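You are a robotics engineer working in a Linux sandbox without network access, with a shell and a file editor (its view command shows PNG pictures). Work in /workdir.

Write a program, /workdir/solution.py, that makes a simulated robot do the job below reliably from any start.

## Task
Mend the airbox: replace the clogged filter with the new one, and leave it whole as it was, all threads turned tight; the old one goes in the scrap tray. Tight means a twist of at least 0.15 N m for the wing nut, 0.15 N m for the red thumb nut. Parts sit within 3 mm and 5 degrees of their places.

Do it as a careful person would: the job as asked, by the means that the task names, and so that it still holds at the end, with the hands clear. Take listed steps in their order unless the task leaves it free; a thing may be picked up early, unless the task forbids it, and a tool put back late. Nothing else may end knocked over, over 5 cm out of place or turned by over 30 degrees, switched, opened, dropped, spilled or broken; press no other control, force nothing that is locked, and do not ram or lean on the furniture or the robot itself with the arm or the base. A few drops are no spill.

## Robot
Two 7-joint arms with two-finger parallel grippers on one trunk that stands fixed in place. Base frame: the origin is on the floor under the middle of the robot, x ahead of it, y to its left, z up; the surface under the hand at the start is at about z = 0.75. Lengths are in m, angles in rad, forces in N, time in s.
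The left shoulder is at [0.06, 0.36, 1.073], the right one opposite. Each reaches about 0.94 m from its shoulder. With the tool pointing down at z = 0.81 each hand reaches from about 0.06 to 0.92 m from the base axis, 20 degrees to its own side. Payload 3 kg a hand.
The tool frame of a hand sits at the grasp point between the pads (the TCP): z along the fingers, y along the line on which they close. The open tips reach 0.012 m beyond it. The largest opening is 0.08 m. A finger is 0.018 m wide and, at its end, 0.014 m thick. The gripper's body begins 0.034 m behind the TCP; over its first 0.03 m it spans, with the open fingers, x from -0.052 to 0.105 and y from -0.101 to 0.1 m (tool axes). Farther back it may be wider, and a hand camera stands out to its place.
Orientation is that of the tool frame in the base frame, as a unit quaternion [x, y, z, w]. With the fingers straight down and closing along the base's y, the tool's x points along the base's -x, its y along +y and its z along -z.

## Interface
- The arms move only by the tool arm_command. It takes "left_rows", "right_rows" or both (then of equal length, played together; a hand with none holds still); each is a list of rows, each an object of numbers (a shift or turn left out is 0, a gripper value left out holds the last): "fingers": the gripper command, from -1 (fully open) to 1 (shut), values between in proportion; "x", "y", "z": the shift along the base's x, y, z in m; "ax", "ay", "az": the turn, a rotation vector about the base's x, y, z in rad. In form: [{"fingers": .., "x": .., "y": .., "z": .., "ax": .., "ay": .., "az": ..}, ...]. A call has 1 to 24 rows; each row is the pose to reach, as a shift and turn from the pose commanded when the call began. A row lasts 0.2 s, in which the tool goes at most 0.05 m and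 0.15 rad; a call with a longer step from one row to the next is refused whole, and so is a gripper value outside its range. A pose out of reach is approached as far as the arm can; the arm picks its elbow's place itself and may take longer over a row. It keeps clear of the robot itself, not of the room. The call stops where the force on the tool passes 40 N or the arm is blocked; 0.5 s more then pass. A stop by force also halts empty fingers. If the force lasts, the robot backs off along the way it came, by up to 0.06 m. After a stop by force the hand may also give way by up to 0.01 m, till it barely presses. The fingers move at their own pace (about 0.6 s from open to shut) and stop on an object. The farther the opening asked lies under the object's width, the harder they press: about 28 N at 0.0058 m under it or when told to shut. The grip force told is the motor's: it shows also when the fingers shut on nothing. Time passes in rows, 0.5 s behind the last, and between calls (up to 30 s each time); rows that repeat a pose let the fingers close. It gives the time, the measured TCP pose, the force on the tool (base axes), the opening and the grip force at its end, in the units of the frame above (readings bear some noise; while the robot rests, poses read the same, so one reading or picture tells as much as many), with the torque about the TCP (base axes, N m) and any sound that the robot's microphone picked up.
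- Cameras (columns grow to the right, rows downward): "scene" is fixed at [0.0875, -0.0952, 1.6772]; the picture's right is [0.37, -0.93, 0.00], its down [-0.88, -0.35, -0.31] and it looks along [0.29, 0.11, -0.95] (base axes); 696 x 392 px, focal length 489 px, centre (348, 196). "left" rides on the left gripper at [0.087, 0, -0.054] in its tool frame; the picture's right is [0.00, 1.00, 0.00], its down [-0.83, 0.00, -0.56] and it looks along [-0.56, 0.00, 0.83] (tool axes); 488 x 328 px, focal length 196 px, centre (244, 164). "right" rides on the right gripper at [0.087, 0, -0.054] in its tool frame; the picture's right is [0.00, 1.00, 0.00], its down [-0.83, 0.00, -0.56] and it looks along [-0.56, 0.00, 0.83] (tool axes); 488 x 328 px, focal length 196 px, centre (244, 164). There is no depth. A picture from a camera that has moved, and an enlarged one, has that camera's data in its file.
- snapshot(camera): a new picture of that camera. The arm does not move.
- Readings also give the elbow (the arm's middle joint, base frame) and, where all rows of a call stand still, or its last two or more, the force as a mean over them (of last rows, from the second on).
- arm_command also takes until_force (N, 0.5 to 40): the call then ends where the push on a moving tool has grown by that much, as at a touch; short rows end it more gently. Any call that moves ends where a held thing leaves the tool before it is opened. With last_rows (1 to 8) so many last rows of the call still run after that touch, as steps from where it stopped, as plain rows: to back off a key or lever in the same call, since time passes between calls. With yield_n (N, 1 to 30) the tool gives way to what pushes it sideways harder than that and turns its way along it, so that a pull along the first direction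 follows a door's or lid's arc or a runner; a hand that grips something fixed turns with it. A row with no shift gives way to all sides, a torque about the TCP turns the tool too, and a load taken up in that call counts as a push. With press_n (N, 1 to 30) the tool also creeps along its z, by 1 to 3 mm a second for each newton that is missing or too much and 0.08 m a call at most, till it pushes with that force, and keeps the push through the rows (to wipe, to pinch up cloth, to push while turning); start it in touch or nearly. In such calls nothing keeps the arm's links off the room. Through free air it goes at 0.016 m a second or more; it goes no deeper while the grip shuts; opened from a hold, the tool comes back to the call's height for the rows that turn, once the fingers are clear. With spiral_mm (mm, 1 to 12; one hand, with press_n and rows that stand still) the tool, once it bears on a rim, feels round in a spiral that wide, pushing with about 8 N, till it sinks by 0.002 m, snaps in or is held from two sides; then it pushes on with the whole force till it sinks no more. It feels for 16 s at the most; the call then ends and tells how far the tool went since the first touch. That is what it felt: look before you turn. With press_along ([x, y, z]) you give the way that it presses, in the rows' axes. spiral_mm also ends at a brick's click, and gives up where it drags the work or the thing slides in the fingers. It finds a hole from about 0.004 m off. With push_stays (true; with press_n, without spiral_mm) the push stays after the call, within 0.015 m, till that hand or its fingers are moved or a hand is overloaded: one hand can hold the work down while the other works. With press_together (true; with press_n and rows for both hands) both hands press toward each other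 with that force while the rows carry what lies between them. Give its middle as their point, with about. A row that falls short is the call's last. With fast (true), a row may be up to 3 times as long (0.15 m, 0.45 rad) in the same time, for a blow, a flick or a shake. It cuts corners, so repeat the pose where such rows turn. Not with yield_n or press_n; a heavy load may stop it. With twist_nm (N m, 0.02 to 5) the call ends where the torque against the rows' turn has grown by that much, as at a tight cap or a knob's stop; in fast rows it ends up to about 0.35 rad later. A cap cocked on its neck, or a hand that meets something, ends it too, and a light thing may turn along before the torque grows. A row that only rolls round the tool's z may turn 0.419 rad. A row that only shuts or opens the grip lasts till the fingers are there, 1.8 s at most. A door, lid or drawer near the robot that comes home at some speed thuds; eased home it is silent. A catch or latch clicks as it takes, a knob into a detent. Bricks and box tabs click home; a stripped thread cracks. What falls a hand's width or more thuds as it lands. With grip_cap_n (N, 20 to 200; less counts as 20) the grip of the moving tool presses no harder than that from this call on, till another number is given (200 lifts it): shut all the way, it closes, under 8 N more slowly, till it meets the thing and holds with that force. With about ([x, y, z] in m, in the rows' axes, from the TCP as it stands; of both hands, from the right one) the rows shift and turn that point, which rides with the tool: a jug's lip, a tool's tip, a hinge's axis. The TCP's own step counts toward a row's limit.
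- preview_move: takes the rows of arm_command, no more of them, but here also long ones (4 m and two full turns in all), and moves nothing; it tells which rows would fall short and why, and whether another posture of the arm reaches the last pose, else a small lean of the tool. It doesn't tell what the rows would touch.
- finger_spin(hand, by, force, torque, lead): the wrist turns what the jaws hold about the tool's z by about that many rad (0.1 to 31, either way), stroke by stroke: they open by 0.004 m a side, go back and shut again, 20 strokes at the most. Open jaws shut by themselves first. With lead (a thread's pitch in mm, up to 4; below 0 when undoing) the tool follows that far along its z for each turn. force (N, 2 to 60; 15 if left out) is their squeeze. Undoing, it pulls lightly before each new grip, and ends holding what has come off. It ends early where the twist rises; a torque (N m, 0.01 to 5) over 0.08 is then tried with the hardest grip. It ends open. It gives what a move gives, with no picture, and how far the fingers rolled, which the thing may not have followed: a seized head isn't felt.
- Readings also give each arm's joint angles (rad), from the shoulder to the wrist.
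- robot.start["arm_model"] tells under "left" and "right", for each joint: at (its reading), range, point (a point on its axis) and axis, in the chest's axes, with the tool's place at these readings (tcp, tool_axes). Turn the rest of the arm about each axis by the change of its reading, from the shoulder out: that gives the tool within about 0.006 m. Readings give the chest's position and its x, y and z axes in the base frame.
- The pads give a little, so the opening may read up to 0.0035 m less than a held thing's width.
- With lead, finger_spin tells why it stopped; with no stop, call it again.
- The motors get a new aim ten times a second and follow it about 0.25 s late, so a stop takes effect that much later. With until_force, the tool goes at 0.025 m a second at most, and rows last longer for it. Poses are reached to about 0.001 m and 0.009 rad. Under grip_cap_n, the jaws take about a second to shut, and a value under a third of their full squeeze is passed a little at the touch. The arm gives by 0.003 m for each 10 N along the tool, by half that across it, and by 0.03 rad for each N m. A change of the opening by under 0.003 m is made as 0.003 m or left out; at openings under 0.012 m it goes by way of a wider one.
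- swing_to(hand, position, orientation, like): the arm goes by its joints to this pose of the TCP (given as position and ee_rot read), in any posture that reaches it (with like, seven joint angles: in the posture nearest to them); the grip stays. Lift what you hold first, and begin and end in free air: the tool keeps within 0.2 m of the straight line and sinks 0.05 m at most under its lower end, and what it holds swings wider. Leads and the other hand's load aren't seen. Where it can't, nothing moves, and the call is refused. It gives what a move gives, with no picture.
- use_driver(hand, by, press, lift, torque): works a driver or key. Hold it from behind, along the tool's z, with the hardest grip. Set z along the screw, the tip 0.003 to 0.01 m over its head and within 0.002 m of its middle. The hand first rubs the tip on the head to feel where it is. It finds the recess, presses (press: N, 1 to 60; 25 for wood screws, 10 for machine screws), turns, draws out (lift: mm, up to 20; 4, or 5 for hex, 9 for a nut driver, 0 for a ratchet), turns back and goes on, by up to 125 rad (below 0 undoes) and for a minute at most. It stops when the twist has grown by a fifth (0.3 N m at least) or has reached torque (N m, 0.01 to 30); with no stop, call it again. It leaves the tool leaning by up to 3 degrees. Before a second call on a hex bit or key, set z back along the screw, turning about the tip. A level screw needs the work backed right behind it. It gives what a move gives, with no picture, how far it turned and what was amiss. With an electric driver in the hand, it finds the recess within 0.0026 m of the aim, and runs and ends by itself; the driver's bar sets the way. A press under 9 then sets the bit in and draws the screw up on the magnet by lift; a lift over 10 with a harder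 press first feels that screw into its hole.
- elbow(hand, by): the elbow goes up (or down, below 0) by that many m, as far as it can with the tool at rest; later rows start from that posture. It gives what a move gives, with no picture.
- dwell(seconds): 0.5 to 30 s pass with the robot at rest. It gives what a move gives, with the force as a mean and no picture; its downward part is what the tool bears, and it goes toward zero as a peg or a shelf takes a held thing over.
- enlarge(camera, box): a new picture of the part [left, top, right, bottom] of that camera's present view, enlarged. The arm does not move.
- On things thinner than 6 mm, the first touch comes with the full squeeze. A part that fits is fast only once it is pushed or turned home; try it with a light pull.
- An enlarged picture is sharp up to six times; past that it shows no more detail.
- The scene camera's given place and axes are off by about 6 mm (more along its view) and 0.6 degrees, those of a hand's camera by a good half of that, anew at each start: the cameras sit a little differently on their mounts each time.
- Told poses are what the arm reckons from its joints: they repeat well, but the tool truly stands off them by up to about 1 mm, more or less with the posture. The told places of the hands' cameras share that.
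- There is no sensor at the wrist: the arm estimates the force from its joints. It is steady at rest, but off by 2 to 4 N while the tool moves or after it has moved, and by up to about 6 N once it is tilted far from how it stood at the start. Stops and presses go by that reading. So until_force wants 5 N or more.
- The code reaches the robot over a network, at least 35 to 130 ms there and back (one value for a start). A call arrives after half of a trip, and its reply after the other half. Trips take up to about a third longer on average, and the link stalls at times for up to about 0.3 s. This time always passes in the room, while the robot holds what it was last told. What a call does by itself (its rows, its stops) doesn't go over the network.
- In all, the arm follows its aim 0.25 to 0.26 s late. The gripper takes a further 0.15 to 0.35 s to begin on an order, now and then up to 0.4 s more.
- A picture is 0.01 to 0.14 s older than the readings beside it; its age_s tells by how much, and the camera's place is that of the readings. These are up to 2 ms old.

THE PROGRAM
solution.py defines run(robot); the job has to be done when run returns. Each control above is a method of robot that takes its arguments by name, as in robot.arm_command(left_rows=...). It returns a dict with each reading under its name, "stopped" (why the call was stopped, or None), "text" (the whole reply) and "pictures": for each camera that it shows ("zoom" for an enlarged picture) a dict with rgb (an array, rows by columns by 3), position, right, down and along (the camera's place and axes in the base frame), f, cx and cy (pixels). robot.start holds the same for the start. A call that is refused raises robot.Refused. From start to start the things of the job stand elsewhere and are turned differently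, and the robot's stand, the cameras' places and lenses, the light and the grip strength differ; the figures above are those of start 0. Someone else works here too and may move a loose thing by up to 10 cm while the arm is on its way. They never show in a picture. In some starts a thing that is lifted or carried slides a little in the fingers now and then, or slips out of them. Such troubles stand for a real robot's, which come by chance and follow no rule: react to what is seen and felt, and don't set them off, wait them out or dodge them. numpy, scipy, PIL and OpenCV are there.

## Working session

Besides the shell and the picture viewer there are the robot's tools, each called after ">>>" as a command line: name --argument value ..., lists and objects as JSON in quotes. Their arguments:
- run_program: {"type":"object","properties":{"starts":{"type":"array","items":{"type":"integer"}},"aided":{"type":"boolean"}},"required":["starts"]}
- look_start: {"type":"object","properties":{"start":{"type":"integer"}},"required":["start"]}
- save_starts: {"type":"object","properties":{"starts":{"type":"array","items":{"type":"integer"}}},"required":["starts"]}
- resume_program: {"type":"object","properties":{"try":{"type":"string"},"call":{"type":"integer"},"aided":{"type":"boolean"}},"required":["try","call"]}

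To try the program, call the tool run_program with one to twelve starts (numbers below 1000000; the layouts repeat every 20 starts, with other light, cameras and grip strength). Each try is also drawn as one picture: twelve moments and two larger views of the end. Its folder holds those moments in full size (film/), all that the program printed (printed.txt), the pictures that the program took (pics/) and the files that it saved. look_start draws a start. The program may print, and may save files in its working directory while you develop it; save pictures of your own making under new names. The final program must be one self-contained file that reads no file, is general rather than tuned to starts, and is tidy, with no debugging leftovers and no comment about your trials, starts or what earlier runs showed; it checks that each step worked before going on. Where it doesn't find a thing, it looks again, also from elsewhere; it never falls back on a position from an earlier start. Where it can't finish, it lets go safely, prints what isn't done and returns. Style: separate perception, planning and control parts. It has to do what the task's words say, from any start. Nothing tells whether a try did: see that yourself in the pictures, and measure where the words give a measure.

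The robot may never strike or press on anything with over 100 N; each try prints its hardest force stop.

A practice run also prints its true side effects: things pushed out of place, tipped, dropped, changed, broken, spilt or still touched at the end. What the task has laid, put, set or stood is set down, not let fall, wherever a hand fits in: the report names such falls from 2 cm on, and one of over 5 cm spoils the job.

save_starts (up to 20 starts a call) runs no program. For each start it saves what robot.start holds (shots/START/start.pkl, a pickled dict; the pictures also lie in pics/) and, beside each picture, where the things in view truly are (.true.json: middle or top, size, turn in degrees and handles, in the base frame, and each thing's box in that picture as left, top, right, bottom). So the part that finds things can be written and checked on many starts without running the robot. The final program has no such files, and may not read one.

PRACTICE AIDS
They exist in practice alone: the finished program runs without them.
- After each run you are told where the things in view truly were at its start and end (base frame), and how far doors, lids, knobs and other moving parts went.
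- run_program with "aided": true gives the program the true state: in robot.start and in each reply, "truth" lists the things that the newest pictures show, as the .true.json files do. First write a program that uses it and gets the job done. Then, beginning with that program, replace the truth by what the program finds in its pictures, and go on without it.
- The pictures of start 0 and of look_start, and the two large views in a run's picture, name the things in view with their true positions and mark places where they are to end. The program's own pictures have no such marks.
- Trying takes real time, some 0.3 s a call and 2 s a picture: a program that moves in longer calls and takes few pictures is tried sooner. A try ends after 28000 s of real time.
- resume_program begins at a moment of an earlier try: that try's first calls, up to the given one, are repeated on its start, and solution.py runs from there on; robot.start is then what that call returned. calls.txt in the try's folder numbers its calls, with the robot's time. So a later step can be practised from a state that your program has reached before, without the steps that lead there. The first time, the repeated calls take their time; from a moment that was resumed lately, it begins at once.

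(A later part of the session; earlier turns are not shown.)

```bash
cd /workdir && sed -n 1,470p src/6_job.py
```

```text
# ----------------------------------------------------------------------------
# Looking: where the camera goes, and what its pictures tell about the world
# ----------------------------------------------------------------------------

SURVEY = [(0.42, -0.2, 1.1, 0, 0.3), (0.42, 0.03, 1.1, 0, 0.3), (0.36, -0.1, 1.15, 0, 0.15), (0.48, 0.12, 1.1, 0.5, 0.3),
          (0.4, -0.18, 1.12, -0.5, 0.3)]
SEEN = 0.48  # the least likeness of a thing that is really there


class Eyes:
    def __init__(self, camera, pilot):
        self.camera, self.pilot, self.arm, self.world = camera, pilot, pilot.arm, pilot.world

    def view(self):
        world, tool = self.world, self.arm.pose
        riders = [(fingers_model(self.arm.opening), tool)]
        if world.held:
            riders.append((world.held.model, tool * world.hold))
        return self.camera.view(riders, [(thing.model, pose) for thing, pose in world.obstacles()])

    def survey(self):
        """Find the closed box, calibrate the camera on it, and find all else on the bench."""
        arm, world = self.arm, self.world
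        for count in (2, 5, 5):
            arm.move(np.r_[arm.aim.p[:2], 1.12, 0, 0])
            views = []
            for place in SURVEY[:count]:
                arm.move(place)
                views.append(self.view())
            box, score = find_closed_box(world.cover.model, views)
            if score > SEEN and self.calibrate_on(box, views) and self.find_surroundings(views):
                for part in world.parts:
                    if part is not world.new_filter:
                        world.put_inside(part)
                return
        raise Failure("the airbox and the things round it were not all found")

    def calibrate_on(self, box, far_views):
        arm, world = self.arm, self.world
        views = {0: list(far_views), 1: [], 2: []}
        for y, z, quarters in ((0, 0.18, 0), (0, 0.09, 0), (0, 0.09, 2), (0, 0.09, 1), (STUD_Y, 0.07, 0), (-STUD_Y, 0.07, 0)):
            yaw = box.yaw + quarters * np.pi / 2
            if abs(yaw - arm.aim_yaw) > 1:
                arm.roll(yaw)
            arm.move(np.r_[box.apply((0, y, z)), yaw, 0])
            view = self.view()
            views[quarters] += [view, self.camera.close_up(view, box.apply((0, 0, 0.02)), 0.045)]
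        error, box, score = calibrate(views[0], views[2], views[1], world.cover.model, box)
        note("calibrated", error.p * 1000, score)
        if score > 0.27:
            self.camera.error, world.housing.pose = error, box.moved((0, 0, -RIM))
        return score > 0.27

    def find_surroundings(self, views):
        world, box = self.world, self.world.housing.pose
        tray, tray_score = find_coloured(world.tray.model, views, BENCH)
        new_filter, filter_score = find_coloured(world.new_filter.model, views, BENCH)
        if min(tray_score, filter_score) < SEEN:
            return False
        corner, corner_score = find_bench_corner(views, box, tray)
        leaflet, leaflet_score = search(world.leaflet.model, views, Pose(box.p + (0.28, 0, 0)), 0.18, 0.35)
        note("surroundings", tray_score, filter_score, corner_score, leaflet_score)
        if corner_score < 0.12 or leaflet_score < 0.25:
            return False
        world.tray.pose, world.new_filter.pose, world.corner, world.leaflet.pose = tray, new_filter, corner, leaflet
        return True

    def close_ups(self, view, thing, pose):
        """The view, with enlarged pictures of what tells most about the thing's place."""
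        world = self.world
        if thing is world.housing:
            balls = [(pose.apply((0, y, 0.076)), 0.02) for y in (-STUD_Y, STUD_Y)]
        elif thing is world.cover:
            balls = [(pose.apply((0, 0, 0.02)), 0.04)]
        else:
            balls = [(pose.apply((0, 0, 0.7 * thing.model.height)), thing.model.radius + 0.008)] * (thing is not world.tray)
        return [view] + [self.camera.close_up(view, *ball) for ball in balls if view.shows(ball[0])]

    def sight(self, thing, view=None, span=0.012, swing=0.35):
        """Look for the thing on its level, near where it is thought to be, and note its pose. True if it is seen."""
        world, view = self.world, view or self.view()

        def stud_unseen(pose):
            tips = pose.apply([(0, y, SIDE_STUD_TOP) for y in (-STUD_Y, STUD_Y)])
            return float(thing is world.housing and not view.sample(view.clear(), tips).all())

        def near(views, guess):
            return search(thing.model, views, guess, 0.004, 0.003 / thing.model.radius, 0.0005)

        wide = search(thing.model, [view], thing.pose, span, np.pi if thing is world.wing_nut else swing, handicap=stud_unseen)
        pose, score = max(wide, near([view], thing.pose), key=lambda f: f[1])
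        if score > 0.2:
            pose, score = near(self.close_ups(view, thing, pose), pose)
        note("sight", thing, pose, score)
        unmoved = np.linalg.norm(pose.p - thing.pose.p) < 0.003 and abs(wrap(pose.yaw - thing.pose.yaw)) < 0.03
        seen = score > SEEN - 0.12 * unmoved
        if seen:
            world.update(thing, pose)
        return seen

    def locate(self, thing, view=None):
        """Update the thing's pose. True if it was where it was thought to be, so that the hand has not moved."""
        if self.sight(thing, view):
            return True
        self.hunt(thing)
        return False

    def check_box(self):
        """See where the box stands now."""
        box = self.world.housing.pose
        self.pilot.travel((*box.apply((0.02, 0, 0.17)), box.yaw, 0))
        if not self.sight(self.world.box, span=0.02):
            self.hunt(self.world.box)

    def hunt(self, thing):
        """Look from several places for a thing that is not where it was, or may not lie as it did."""
        world = self.world
        note("HUNT", thing)
        print(f"Looking for the {thing.name}.")
        if thing in (world.box, world.housing, world.tray):
            found = self.hunt_standing(thing)
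        elif thing in world.inside:
            found = self.hunt_standing(world.box) and self.examine(thing, thing.middle) or self.hunt_part(thing)
        else:
            found = self.hunt_part(thing)
        if not found:
            raise Lost(thing, "was not found")

    def hunt_standing(self, thing):
        """For a thing that can only have been shifted and turned on the bench."""
        return any(self.sight(thing, view, 0.13, np.pi) for view in self.views_of(thing, thing.middle, (0.19, 0.24)))

    def hunt_part(self, part):
        """For a part that may lie anywhere and anyhow."""
        tried = []
        for point, count in plan_search(self.world, part):
            views = list(islice(self.views_of(part, point, (0.2, 0.25)), count))
            for clue, axis in (self.colour_clues if part.model.tint else self.shape_clues)(part, views, point):
                if sum(np.linalg.norm(clue - other) < 0.016 + 0.3 * part.model.radius for other in tried) < 2:
                    tried.append(clue)
                    if self.examine(part, clue, axis):
                        return True
        return False

    def views_of(self, thing, point, heights, axis=UP):
        """Views down on the point, from one side after the other."""
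        for place in plan_lookouts(self.world, thing, point, heights, axis)[:6]:
            if self.pilot.try_travel(place):
                yield self.view()

    def patches(self, part, view, z):
        """Places on the level z where the view shows patches of the part's colour that nothing known accounts for."""
        known = [(thing.model, pose) for thing, pose in self.world.obstacles(part) if thing is not self.world.tray]
        area = np.pi * part.model.radius ** 2
        return blobs(view, part.model.tint, z, 0.04 * area, 4 * area, known)

    def sees_in_housing(self, part):
        """Does the floor of the open housing show the part's colour, seen from over either end?"""
        world = self.world
        for y in (-0.05, 0.05):
            box = world.housing.pose
            self.pilot.travel((*box.apply((0.04, y, 0.17)), box.yaw, 0))
            patches = self.patches(part, self.view(), BENCH + 0.012)
            note("inside", part, [box.local(p).round(3).tolist() for p in patches], peek=True)
            if any(map(world.over_box, patches)):
                return True
        return False

    def colour_clues(self, part, views, point):
        """Where the views, which look at the point, show the part's colour: guesses at its middle and axis, likeliest first."""
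        world, middle = self.world, part.model.middle[2]
        for view in views:
            hits = [world.first_hit(view.pose.p, place, part) for place in self.patches(part, view, BENCH + middle)]
            clues = [view.at_height(view.project(hit), hit[2] + middle) if thing else hit
                     for hit, thing in hits if thing is not world.leaflet]
            note("clues", part, np.round(clues, 3).tolist(), peek=True)
            clues = sorted((c for c in clues if world.has_room_for(part, c)), key=lambda c: np.linalg.norm(c - point))
            yield from product(clues[:3], [UP])

    def shape_clues(self, part, views, point):
        """The same by the part's edges: flat on the bench, leaning on something, on its seat, or on top of other things."""
        world, model = self.world, part.model.detailed
        flat, leaning = ([model.grounded(pose, BENCH) for pose in model.lying_at(point, rests)]
                         for rests in (model.rests[:1], model.rests[1:]))
        seated = model.lying_at(world.seat(part).p + model.middle, model.rests[:1])
        on_top = np.arange(0.012, world.top_near(point, model.radius + 0.04, part) - BENCH + 0.013, 0.01)
        for guesses, span, heights in ((flat, 0.16, [0.002]), (seated, 0.09, [0, 0.008, 0.016]), (leaning, 0.12, [0.002]),
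                                       (flat, 0.09, on_top)):
            if any(view.shows(guesses[0].p) for view in views):
                pose, score = search_lying(model, views, guesses, span, heights, 0.004, partial(world.could_lie, part))
                note("clues", part, pose, pose.tilt, span, score, peek=True)
                if score > 0.25:
                    yield pose.apply(model.middle), pose.R[:, 2]

    def examine(self, part, point, axis=UP):
        """Look at the point from several sides for the part, however it lies, and note its pose. True if it is there."""
        world, model, views, marks = self.world, part.model.detailed, [], []
        span, sure = 0.012 + 0.3 * model.radius, 0.6 if model.tint else 0.44 if part is world.cover else 0.53
        heights = model.radius + np.array([0.08, 0.12, 0.17])
        for view in islice(self.views_of(part, point, heights, axis), 2 if model.tint else 3):
            patches = self.patches(part, view, point[2]) if part.small else []
            marks.append(next((p for p in patches if np.linalg.norm(p - point) < 0.05), point))
            radius = model.radius + span + np.linalg.norm(marks[-1] - point) / 2
            views.append(self.camera.close_up(view, (marks[-1] + point) / 2, radius))
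        if not views:
            return False
        seen, miss = crossing([view.pose.p for view in views], marks)
        if len(views) > 1 and miss < 0.005 and np.linalg.norm(seen - point) < 0.06:
            point = seen
        for _ in range(2):
            pose, score = search_lying(model, views, model.lying_at(point, model.rests), span, np.linspace(-0.6, 0.6, 9) * span,
                                       max(0.0015, model.radius / 30), partial(world.could_lie, part))
            note("examined", part, pose, pose.tilt, point.round(4).tolist(), score)
            if score < 0.7 * sure or np.abs(pose.apply(model.middle) - point).max() < 0.5 * span:
                break
            point = pose.apply(model.middle)
        if score < sure - 0.08 * (part.small and abs(model.lowest(pose) - BENCH) < 0.005):
            return False
        if pose.tilt < 0.15:
            flat = Pose.level(*pose.p[:2], BENCH if abs(pose.p[2] - BENCH) < 0.003 else pose.p[2], pose.yaw)
            flat = refine(model, flat, views, ON_A_LEVEL if model.symmetry else ON_A_LEVEL_ROUND, 0.001)
            if likeness(model, flat, views)[0] > score - 0.04:
                pose = flat
        world.found(part, pose)
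        return True

    def measure_hold(self, view):
        """Find how the part lies in the fingers. True if it is seen there."""
        world, tool = self.world, self.arm.pose
        part = world.held
        views = self.close_ups(view, part, tool * world.hold)
        rolls = (-0.15, 0, 0.15) if part is world.wing_nut else [0]
        for span in (0.006, 0.016):
            pose, score = search_in_hand(part.model, views, tool, world.hold, rolls, span)
            note("hold", part, pose, score, tool.inverse() * pose)
            if score > SEEN:
                world.hold = tool.inverse() * pose
                return True
        return False

    def measure_stud(self, view, tip):
        pose, score = search(stud_model(), [self.camera.close_up(view, tip, 0.01)], Pose(tip), 0.003, step=0.0003)
        note("stud", (pose.p - tip) * 1000, score)
        return pose.p if score > SEEN else tip

    def rise_of(self, nut):
        """How far the nut stands over its seat, seen from over it and after a quarter turn; None if it is not on its stud."""
        arm, seat = self.arm, Pose((*nut.pose.p[:2], self.world.seat(nut).p[2]), nut.pose.R)
        views = self.close_ups(self.view(), nut, seat)
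        arm.roll(arm.aim_yaw + np.copysign(np.pi / 2, arm.middle_yaw - arm.aim_yaw))
        views += self.close_ups(self.view(), nut, seat)
        pose, score = search_on_stud(nut.model, views, seat, np.pi / 2)
        note("rise", nut, pose, score, pose.p[2] - seat.p[2])
        if score < SEEN or np.linalg.norm((pose.p - self.world.seat(nut).p)[:2]) > 0.004:
            return None
        nut.pose = pose
        return pose.p[2] - seat.p[2]


# ----------------------------------------------------------------------------
# Handling: taking parts, setting them down and fitting them
# ----------------------------------------------------------------------------

ASKEW = 0.17  # a box that has turned by more is put back


class Hand:
    """Takes parts from where they were last seen, and sets them down by feel."""

    def __init__(self, pilot):
        self.pilot, self.arm, self.world = pilot, pilot.arm, pilot.world
        self.in_doubt = False  # whether the held part may lie in the fingers otherwise than thought

    def hover_over(self, part, failed=()):
        """Bring the hand to a little short of the best grip that it can get to. Gives that grip."""
        grips = [place for place, _ in plan_grips(self.world, part, failed)[:8]]
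        if not grips:
            raise Failure(f"the {part.name} lies where the hand cannot get at it")
        return grips[self.pilot.travel_to_any([backed(grip, HOVER) for grip in grips])]

    def close_in(self, grip):
        """Go on to the grip with the fingers ready. True if the hand got there; else it has gone back."""
        arm = self.arm
        if arm.roll(grip[3]) and arm.move(backed(grip, 0.022), step=0.005, until_force=8):
            arm.settle_on(grip, step=0.004, until_force=8)
        if np.linalg.norm(arm.pose.p - grip[:3]) < 0.003:
            return True
        arm.move(backed(grip, HOVER))
        return False

    def grasp(self, part):
        """Grip the part and lift it clear. True if it is in the fingers; else the hand has gone back."""
        arm, world = self.arm, self.world
        arm.grip(part.width + 0.009 if part.spread else 0.0)
        if not self.pilot.grips(part):
            arm.grip(part.ready)
            arm.back_off(HOVER)
            return False
        under_studs = BENCH + MIDDLE_STUD_TOP - part.model.lowest(part.pose)
        lift = max(0.025, (under_studs + 0.012) * world.over_box(part.pose.p))
        self.in_doubt = part.pose.tilt > 0.15 or abs(arm.opening - part.width) > 0.0035
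        world.take(part, gripped(part, arm.pose.inverse() * part.pose))
        self.pilot.checked(arm.back_off(lift, step=0.012))
        return True

    def let_go(self, level):
        """Open the fingers and rise. The part is taken to stand upright on the level, where it was left."""
        arm, world = self.arm, self.world
        part, pose = world.held, arm.pose * world.hold
        part.pose, world.held = Pose.level(*pose.p[:2], level, pose.yaw), None
        arm.grip(0.008 if part.spread else part.ready)
        arm.rise(HOVER)

    def gap_over(self, level):
        return self.world.held.model.lowest(self.arm.pose * self.world.hold) - level

    def press_down(self, level):
        """Lower the held part until it bears. Gives how far it then is over the level."""
        arm, checked = self.arm, self.pilot.checked
        if self.gap_over(level) < 0.006 or checked(arm.rise(0.004 - self.gap_over(level), 0.005, until_force=7)):
            checked(arm.rise(-0.0045 - self.gap_over(level), 0.0013, until_force=6))
        return self.gap_over(level)

    def set_down(self, point, yaw, lean=1.0, tolerance=0.004):
        """Set the held part down on the point. True if it bore at just that height."""
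        arm, world = self.arm, self.world
        self.pilot.travel(raised(setting_place(world.held, world.hold, point, yaw, lean), 0.035))
        gap = self.press_down(point[2])
        if gap > tolerance:
            self.pilot.checked(arm.rise(0.01))
            gap = self.press_down(point[2])
        note("down", world.held, gap, arm.place.round(3).tolist(), (arm.pose * world.hold).tilt)
        if gap > tolerance:
            self.pilot.checked(arm.rise(HOVER))
            raise Blocked
        self.let_go(point[2])
        return gap < 0.004

    def park(self, avoid=()):
        """Set the held part down on a free spot. True if it stands there."""
        world, tried = self.world, []
        part = world.held
        while len(tried) < 4 and (spot := plan_parking(world, [*avoid, *tried])):
            try:
                return self.set_down(*spot, tolerance=0.004 + 0.007 * (len(tried) + self.in_doubt))
            except Blocked:
                if world.held is None:
                    raise
                tried.append((spot[0], 0.07))
        raise Failure(f"there is no room to put the {part.name} down")

    def lay_flat(self, plate, grip, hold):
        """Take the plate, which stands on edge, by its top; stand it on a free spot, and lower it there onto its back."""
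        arm, world, pilot = self.arm, self.world, self.pilot
        arm.grip(ROUND_WALL)
        pilot.travel(raised(grip, HOVER))
        note("pinch", plate, grip.round(3).tolist())
        if not self.close_in(grip):
            return
        arm.grip(0.0)
        if not pilot.grips(plate):
            arm.grip(ROUND_WALL)
            arm.rise(HOVER)
            return
        world.take(plate, hold)
        pilot.checked(arm.rise(BENCH + MIDDLE_STUD_TOP + 0.012 - plate.model.lowest(arm.pose * hold), 0.008))
        if not (way := plan_laying(world)):
            raise Failure(f"there is no room to lay the {plate.name} down")
        pilot.travel(raised(way[0], 0.02))
        self.press_down(BENCH)
        note("stood", plate, self.gap_over(BENCH), arm.opening, peek=True)
        world.held, plate.pose = None, Pose(np.r_[(way[0] + way[1])[:2] / 2, BENCH])
        arm.grip(ROUND_WALL)
        arm.move(way[1], step=0.006, until_force=12)
        arm.rise(HOVER)
        note("laid", plate, peek=True)

    def withdraw(self):
        """Set down what the hand still holds, and take the hand clear."""
        arm, world = self.arm, self.world
        if world.held:
            with suppress(Failure, Slipped):
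                self.park()
        if world.held:
            arm.rise(BENCH - arm.pose.p[2], 0.005, until_force=7)
            self.let_go(BENCH)
        elif arm.squeeze > 10:
            arm.grip(arm.opening + 0.012)
        if world.corner is None or not self.pilot.try_travel(RESTS[arm.side]):
            arm.rise(max(BENCH + 0.24 - arm.pose.p[2], 0), until_force=15)

    def fetch(self, part):
        """Bring the part to where the other hand, which waits meanwhile, gets at it."""
        world = self.world
        other, world.side = world.side, self.arm.side
        try:
            self.arm.grip(part.ready)
            if self.close_in(self.hover_over(part)) and self.grasp(part):
                if part in world.nuts:  # this hand does not look, so it leaves standing a nut up to the other
                    world.hold = part.usual_hold()
                self.park()
        except Slipped:
            self.let_go(BENCH)
        finally:
            self.withdraw()
            world.side = other


class Handler(Hand):
    """The working hand, which looks before and after all that it does. Its helper is the other hand."""

    def __init__(self, eyes, helper):
        super().__init__(eyes.pilot)
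        self.eyes, self.helper = eyes, helper

    def make_room(self, part):
        """While the hand cannot get at the part: lay it flat, move a neighbour aside, or have the helper fetch it."""
        for _ in range(4):
            if plan_grips(self.world, part):
                return
            if part is self.world.plate and part.pose.tilt > STEEP and (pinch := plan_pinch(self.world, part)):
                self.lay_flat(part, *pinch)
                self.eyes.hunt(part)
            elif self.world.over_box(part.middle):
                raise Lost(part, "lies in the box, where the fingers do not get at it")
            elif other := in_the_way(self.world, part):
                note("MAKE ROOM", other)
                self.set_aside(other, [(part.middle, 0.11 + other.model.radius)])
            else:
                note("MAKE ROOM helper")
                self.pilot.travel(RESTS[self.arm.side])
                self.helper.fetch(part)
                self.eyes.hunt(part)

    def reach_for(self, part, failed, roll=0.0):
        """Find the part and bring the open fingers round it. Gives the grip; those that do not work are added to the failed."""
        arm, eyes, hunted = self.arm, self.eyes, bool(failed)
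        for _ in range(6):
            self.make_room(part)
            if abs(arm.opening - part.ready) > 0.003:
                arm.grip(part.ready)
            if arm.askew:
                self.pilot.start_afresh()
            self.hover_over(part, failed)
            if part.pose.tilt > 0.05 or eyes.sight(part) or hunted:
                grip = self.hover_over(part, failed) + (0, 0, 0, roll, 0)
                note("grip", part, grip.round(3).tolist())
                if self.close_in(grip):
                    return grip
                failed.append(grip)
            eyes.hunt(part)
            hunted = True
        raise Failure(f"the hand did not get round the {part.name}")

    def pick(self, part):
        failed = []
        for _ in range(4):
            grip = self.reach_for(part, failed)
            if self.grasp(part):
                return
            failed.append(grip)
            self.eyes.hunt(part)
        raise Failure(f"the {part.name} could not be gripped")

    def set_down(self, point, yaw, lean=1.0, tolerance=0.004):
        """Set the held part down on the point, and see how it lies. True if it stands there as it was set."""
        world, eyes = self.world, self.eyes
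        part = world.held
        self.pilot.travel(raised(setting_place(part, world.hold, point, yaw, lean), HOVER))
```

```bash
cd /workdir && sed -n 470,900p src/6_job.py
```

```text
        self.pilot.travel(raised(setting_place(part, world.hold, point, yaw, lean), HOVER))
        sure = eyes.measure_hold(eyes.view()) and not self.in_doubt and abs(upright_pitch(world.hold)) < 0.3
        if super().set_down(point, yaw, lean, tolerance) and sure:
            return eyes.locate(part)
        if not eyes.examine(part, part.middle):
            eyes.hunt(part)
        return False

    def scrap(self):
        """Set the held part into the tray. True if it is seen in there."""
        world, eyes = self.world, self.eyes
        part, tray = world.held, world.tray
        for _ in range(4):
            self.pilot.travel((*tray.pose.p[:2], BENCH + 0.11, 0, 0))
            try:
                if eyes.locate(tray):
                    self.set_down(tray.pose.p + 0.004 * UP, 0.0)
                    eyes.locate(tray)
                    return world.in_tray(part)
            except Blocked:
                if world.held is None:
                    raise
        raise Failure(f"the {part.name} does not go into the tray")

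    def empty_housing(self):
        """Tip out what lies on the housing's floor, and stand the housing back. Gives the point poured on."""
        arm, pilot = self.arm, self.pilot
        if not (plan := plan_pouring(self.world)):
            raise Failure("there is no room to empty the housing")
        grip, way, point = plan
        note("pour", grip, [place.round(3).tolist() for place in way], point)
        arm.grip(ROUND_WALL)
        pilot.travel(backed(grip, HOVER))
        if self.close_in(grip):
            arm.grip(0.0)
            pilot.follow(way)
            arm.wait(1.5)
            note("poured", self.world.wing_nut, arm.place, arm.pose.R[:, 2], arm.joints, peek=True)
            if arm.opening < 0.002:
                raise Failure("the housing has slipped out of the fingers")
            if pilot.follow(way[-2::-1]) and arm.move(raised(grip, 0.025)):
                arm.rise(-0.028, 0.003, until_force=9)
            arm.grip(ROUND_WALL)
            arm.back_off(HOVER)
        return point

    def put_box_back(self, home):
        """Slide the closed box back by its knob if it has turned away from that pose."""
        arm, world = self.arm, self.world
        if abs(wrap(home.yaw - world.housing.pose.yaw)) > ASKEW:
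            grip, box = self.reach_for(world.cover, []), world.housing.pose
            arm.grip(0.0)
            arm.move(grip + np.r_[home.p - box.p, wrap(home.yaw - box.yaw), 0], step=0.005, until_force=15)
            arm.grip(world.cover.ready)
            arm.rise(HOVER)
            world.update(world.housing, Pose.level(*arm.pose.p, box.yaw + arm.yaw - grip[3]))
            note("put back", np.degrees([home.yaw, box.yaw]).round())
            self.eyes.check_box()

    def aim_at_stud(self):
        """Bring the held part over its stud, and measure both. Gives the stud's tip, or None if the part hides too much."""
        world, eyes = self.world, self.eyes
        part = world.held
        for _ in range(5):
            box = world.housing.pose
            over = world.stud_tip(part) + (box.R @ (0.08, 0, 0.05) if part is world.cover else 0.025 * UP)
            self.pilot.travel((*over + world.hold.p[2] * UP, box.yaw, 0))
            view = eyes.view()
            if not eyes.sight(world.box, view):
                if part is world.cover:
                    return None
                eyes.hunt(world.box)
            elif abs(wrap(world.housing.pose.yaw - box.yaw)) < 0.1:
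                eyes.measure_hold(view)
                tip = world.stud_tip(part)
                return eyes.measure_stud(view, tip) if part in world.nuts else tip
        raise Failure("the box does not stay in its place")

    def fit(self, level):
        """Put the held part over its stud and lower it to the level. False if it does not go on as it is held."""
        arm, world, checked = self.arm, self.world, self.pilot.checked
        part = world.held
        for spiral in (0.0015, 0.0025, 0.0035):
            tip = self.aim_at_stud() if fit_for_stud(part, world.hold) else None
            if tip is None or not fit_for_stud(part, world.hold):
                return False
            yaw = world.housing.pose.yaw - wrap((Pose(R=DOWN) * world.hold).yaw, np.pi) * (part is world.cover)
            place = setting_place(part, world.hold, tip, yaw)
            checked(arm.move(raised(place, 0.018)))
            entered = (checked(arm.move(raised(place, 0.009), until_force=8))
                       and checked(arm.settle_on(raised(place, 0.003), until_force=8))
                       and checked(arm.settle_on(raised(place, -0.004), until_force=6, step=0.0015)))
            gap = self.press_down(level) if entered else self.gap_over(level)
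            note("fit", part, gap, (arm.pose.p - place[:3])[:2] * 1000)
            if gap > 0.002:
                checked(arm.feel_in(spiral))
                gap = self.gap_over(level) if self.gap_over(level) < 0.002 else self.press_down(level)
                note("felt", part, gap, (arm.pose.p - place[:3])[:2] * 1000)
            if -0.0035 < gap < 0.002:
                return True
            checked(arm.rise(place[2] + 0.015 - arm.aim.p[2], 0.01))
        return False

    def install(self):
        """Fit the held part, or else set it aside to take it afresh. True if it is seen in its place."""
        world, eyes = self.world, self.eyes
        part = world.held
        level = world.seat(part).p[2] + LOOSE * (part in world.nuts)
        if self.in_doubt or not self.fit(level):
            self.in_doubt = True
            self.park()
            eyes.check_box()
            return False
        self.let_go(level)
        world.put_inside(part, part.pose)
        if part in world.nuts and eyes.rise_of(part) is None:
            eyes.hunt(part)
        elif part not in world.nuts:
            eyes.locate(part)
        return part in world.inside and abs(part.pose.p[2] - level) < 0.003

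    def carry(self, part, deliver, good_enough=lambda: False):
        """Take the part and deliver it; take it again where that fails, unless it has come to lie well enough."""
        for _ in range(10):
            try:
                self.pick(part)
                if deliver():
                    return
            except Slipped:
                note("SLIPPED", part, self.arm.pose.p, peek=True)
                self.let_go(BENCH)
                self.eyes.hunt(part)
            if good_enough():
                return
        raise Failure(f"the {part.name} could not be put in its place")

    def set_aside(self, part, avoid=()):
        world = self.world
        self.carry(part, partial(self.park, avoid), lambda: not avoid and part not in world.inside and stands_free(world, part))


# ----------------------------------------------------------------------------
# Threads
# ----------------------------------------------------------------------------

PITCH = 0.001 / (2 * np.pi)  # metres that a nut travels for each radian
LOOSE = 0.0062  # how high a nut lies over its seat when it is off the thread
SEATED = 0.0035  # the most that a seated nut may seem to stand over its seat
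TIGHT = 0.15


class Spanner:
    """Turns nuts with the fingers. The box stands loose on the bench, so the hand leans on it while it twists hard."""

    def __init__(self, handler):
        self.handler, self.eyes, self.arm, self.world = handler, handler.eyes, handler.arm, handler.world

    def reach(self, nut):
        """Bring the fingers round the nut. The wing nut is turned by its hub, with the wings between the fingers."""
        self.handler.reach_for(nut, [], np.pi / 2 * nut.flat_sided)

    def grip_point(self, nut, rise):
        return np.r_[nut.pose.p[:2], self.world.seat(nut).p[2] + nut.grip_z + np.clip(rise, 0, LOOSE)]

    def stroke(self, nut, way):
        """The hand's yaw at the start of the next stroke, and its sweep; way is 1 to undo, -1 to do up."""
        arm = self.arm
        if not nut.flat_sided:
            return arm.middle_yaw - 2 * way, 4.0 * way
        start = arm.middle_yaw - 0.8 * way
        start += wrap(arm.aim_yaw - start, np.pi)
        return start, arm.middle_yaw + way * np.pi / 2 - start

    def leave(self, nut):
        """Let go of the nut, and see where the box and the nut now are.

        Gives its rise, which is endless if it is off its stud.
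        """
        arm = self.arm
        arm.grip(nut.ready)
        arm.rise(HOVER)
        yaw = arm.aim_yaw + np.pi / 2
        self.eyes.check_box()
        nut.pose = Pose.level(*nut.pose.p, yaw)
        for _ in range(3):
            self.handler.hover_over(nut)
            rise = self.eyes.rise_of(nut)
            if rise is not None:
                return rise
            self.eyes.hunt(nut)
            if nut not in self.world.inside:
                return np.inf
        raise Failure(f"the {nut.name} is not seen on its stud")

    def pull(self):
        """The force that it takes to raise the gripped nut a little."""
        arm = self.arm
        before = arm.push
        arm.rise(0.004, 0.002)
        force = before - arm.push
        arm.rise(-0.004, 0.002)
        return force

    def unscrew(self, nut):
        """Turn the nut through the thread's whole length, until it looks and feels loose on its stud."""
        arm = self.arm
        for attempt in range(4):
            self.reach(nut)
            rise, (start, sweep) = 0.0, self.stroke(nut, 1)
            going = (arm.regrip(nut.ready, self.grip_point(nut, rise), start)
                     and arm.twist_through([0.0] + steps(0, 0.6, 0.08) + steps(0.6, sweep, 0.3), 15))
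            arm.ease_off()
            while going and (rise := rise + sweep * PITCH) < LOOSE + 6 * PITCH:
                start, sweep = self.stroke(nut, 1)
                going = arm.regrip(nut.ready, self.grip_point(nut, rise + 2 * PITCH), start, sweep)
            pull = self.pull() if going else np.inf
            note("pull", nut, pull)
            if self.leave(nut) > LOOSE - 0.002 and (pull < 5 + 0.5 * attempt or nut not in self.world.inside):
                return
        raise Failure(f"the {nut.name} does not come loose")

    def run_down(self, nut, rise, until):
        """Spin the free nut down to that rise, or until it resists. False if a stroke was stopped."""
        arm, felt = self.arm, []
        while rise > until + 0.3 * PITCH and not (len(felt) > 2 and min(felt[-2:]) > np.median(felt[:-2]) + 0.18):
            start, sweep = self.stroke(nut, -1)
            sweep = max(sweep, (until - rise) / PITCH)
            point = self.grip_point(nut, rise - 2 * PITCH)
            if rise < LOOSE - 2 * PITCH:
                going = arm.regrip(nut.ready, point, start, sweep, lean=4)
            else:
                going = arm.regrip(nut.ready, point, start) and arm.twist_through([0.0] + steps(0, sweep, 0.25), 6)
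            if not going:
                return False
            rise += sweep * PITCH
            felt.append(arm.felt_twist())
        note("spun", nut, np.round(felt, 2).tolist(), arm.push)
        arm.ease_off()
        return True

    def idle_twists(self, nut):
        """What the twist reads while the open hand rolls as it does in tightening."""
        arm, felt = self.arm, []
        arm.grip(nut.ready)
        for _ in range(6):
            arm.twist_through([-0.08] * 2)
            felt.append(arm.felt_twist())
        arm.roll(arm.aim_yaw + 0.48)
        return felt

    def take_hold(self, nut, rise):
        """Grip the nut afresh for tightening. Gives how far the hand can then roll."""
        self.arm.ease_off()
        start, sweep = self.stroke(nut, -1)
        self.arm.regrip(nut.ready, self.grip_point(nut, rise), start)
        return 0.4 - sweep

    def tighten(self, nut, rise):
        """Turn the nut in small steps until it resists. Gives the twist that it then bears."""
        arm, idle = self.arm, self.idle_twists(nut)
        felt, twists, zero, left = [], np.zeros(4), np.median(idle), 0.0
        while rise > -8 * PITCH and np.sum(twists > 0.1) < 20 and twists[-4:].mean() < (0.27 if nut.flat_sided else 0.19):
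            if left <= 0:
                left = self.take_hold(nut, rise)
            angle = 0.07 if twists[-1] > 0.08 else 0.14
            if not arm.twist_through([-angle] * 2, 11):
                break
            rise, left = rise - angle * PITCH, left - angle
            felt.append(arm.felt_twist())
            zero = np.median(idle + felt[:-8])
            twists = np.r_[np.zeros(4), felt - zero]
            note("step", nut, rise / PITCH, twists[-1], arm.twist, arm.push, arm.pose.p[2], peek=twists[-1] > 0.08)
            if arm.pose.p[2] < self.grip_point(nut, rise)[2] - 0.002:
                if not nut.flat_sided and twists[-3:].mean() > 0.08:
                    break
                left = 0.0
        twist = twists[-4:].mean()
        if not nut.flat_sided and twist < 0.26:
            twist = max(twist, self.wring(nut, zero))
        arm.ease_off()
        return twist

    def wring(self, nut, zero):
        """The last of the turn for a round nut.

        The pads pass on more twist the less the hand leans, and most in a brisk roll.
        """
        arm, twists = self.arm, []
        self.take_hold(nut, 0.0)
        for lean in (8, 7, 6, 5, 4, 3, 3):
            arm.twist_through([-0.08] * 2, lean)
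            twists.append(arm.felt_twist() - zero)
            note("step", nut, 99.0, twists[-1], arm.twist, arm.push, arm.pose.p[2], peek=True)
            if len(twists) > 3 and np.mean(twists[-4:]) > 0.25:
                break
        else:
            arm.twist_through([-0.25] * 2, 4)
            note("brisk", nut)
        return np.mean(twists[-4:])

    def screw_down(self, nut):
        """Gives the twist that the nut was tightened to, or None if it has to be put on its stud again."""
        rise, margin = LOOSE, 3.5 * PITCH
        for _ in range(4):
            self.reach(nut)
            twist = self.tighten(nut, min(rise, margin)) if self.run_down(nut, rise, margin) else 0.0
            note("done", nut, twist, peek=True)
            rise, margin = max(self.leave(nut), 0.0), 16 * PITCH
            if nut not in self.world.inside:
                return None
            if twist > TIGHT + 0.02:
                if rise < SEATED:
                    return twist
                self.unscrew(nut)
                return None
        if rise > SEATED:
            raise Failure(f"the {nut.name} does not screw down")
        return twist


# ----------------------------------------------------------------------------
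# The job
# ----------------------------------------------------------------------------


class Job:
    """The right hand does the work; the left one waits aside until it has to fetch something."""

    def __init__(self, robot):
        self.robot, self.world = robot, World()
        right, left = (Pilot(Arm(robot, side), self.world) for side in ("right", "left"))
        self.handler = Handler(Eyes(Camera(robot, "right"), right), Hand(left))
        self.spanner = Spanner(self.handler)
        self.undone = []

    def get_ready(self):
        """Take the left arm out of the way, and look the bench over."""
        left = self.handler.helper.arm
        left.move(np.r_[left.aim.p[:2], RESTS["left"][2], left.aim_yaw, 0])
        left.move(RESTS["left"])
        self.handler.eyes.survey()

    def take_off(self, part):
        if part in self.world.nuts:
            self.spanner.unscrew(part)
        self.handler.set_aside(part)

    def scrap(self, part):
        self.handler.carry(part, self.handler.scrap)

    def put_on(self, part):
        self.handler.carry(part, self.handler.install)

    def screw_on(self, nut):
        for _ in range(3):
            self.put_on(nut)
            home = self.world.housing.pose
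            twist = self.spanner.screw_down(nut)
            if nut in self.world.thumb_nuts:
                self.handler.put_box_back(home)
            if twist is not None:
                print(f"The {nut.name} bears {twist:.2f} N m.")
                if twist < TIGHT:
                    self.undone.append(f"tighten the {nut.name}")
                return
        raise Failure(f"the {nut.name} does not take its thread")

    def recover(self, nut):
        """Find a nut that may have fallen into the housing, which holds nothing else by now; if so, pour it out."""
        handler = self.handler
        for _ in range(3):
            handler.eyes.check_box()
            if not handler.eyes.sees_in_housing(nut):
                return handler.eyes.hunt(nut)
            nut.pose = Pose(handler.empty_housing())
        raise Failure(f"the {nut.name} does not come out of the housing")

    def steps_off(self, parts):
        """Steps, as (what is to be done, how), that take the parts off the box."""
        return [(f"put the {part.name} in the tray", partial(self.scrap, part)) if part is self.world.old_filter else
                (f"take off the {part.name}", partial(self.take_off, part)) for part in parts]

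    def steps_on(self):
        """The steps that make the box whole."""
        world = self.world
        return [(f"fit the {part.name}", partial(self.screw_on if part in world.nuts else self.put_on, part))
                for part in (world.new_filter, world.plate, world.wing_nut, world.cover, *world.thumb_nuts)]

    def steps(self):
        world = self.world
        off = (*world.thumb_nuts, world.cover, world.wing_nut, world.plate, world.old_filter)
        return [("find the parts", self.get_ready), *self.steps_off(off), *self.steps_on()]

    def steps_after_losing(self, nut):
        """The steps that are left when the nut may lie in the open box: all else has to come out first."""
        world = self.world
        world.inside = [part for part in world.inside if part is not nut]
        off = [part for part in (world.plate, world.old_filter, world.new_filter) if part in world.inside]
        return [*self.steps_off(off), (f"recover the {nut.name}", partial(self.recover, nut)), *self.steps_on()]

    def run(self):
        world, to_do, losses = self.world, self.steps(), 0
        try:
            while to_do:
                note("STEP", 13 - len(to_do))
                try:
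                    to_do[0][1]()
                    del to_do[0]
                    if world.old_filter not in world.inside and not world.in_tray(world.old_filter):  # it had to make room
                        to_do = self.steps_off([world.old_filter]) + to_do
                except Lost as loss:
                    if loss.thing is not world.wing_nut or (losses := losses + 1) > 2:
                        raise
                    to_do = self.steps_after_losing(loss.thing)
        except Exception as trouble:
            note("TROUBLE", traceback.format_exc())
            print(f"Stopped: {trouble}.")
        self.undone += [words for words, _ in to_do]
        print(f"Not done: {'; '.join(self.undone)}." if self.undone else "The airbox is mended.")
        with suppress(Failure, self.robot.Refused):
            self.handler.withdraw()


def run(robot):
    Job(robot).run()
```

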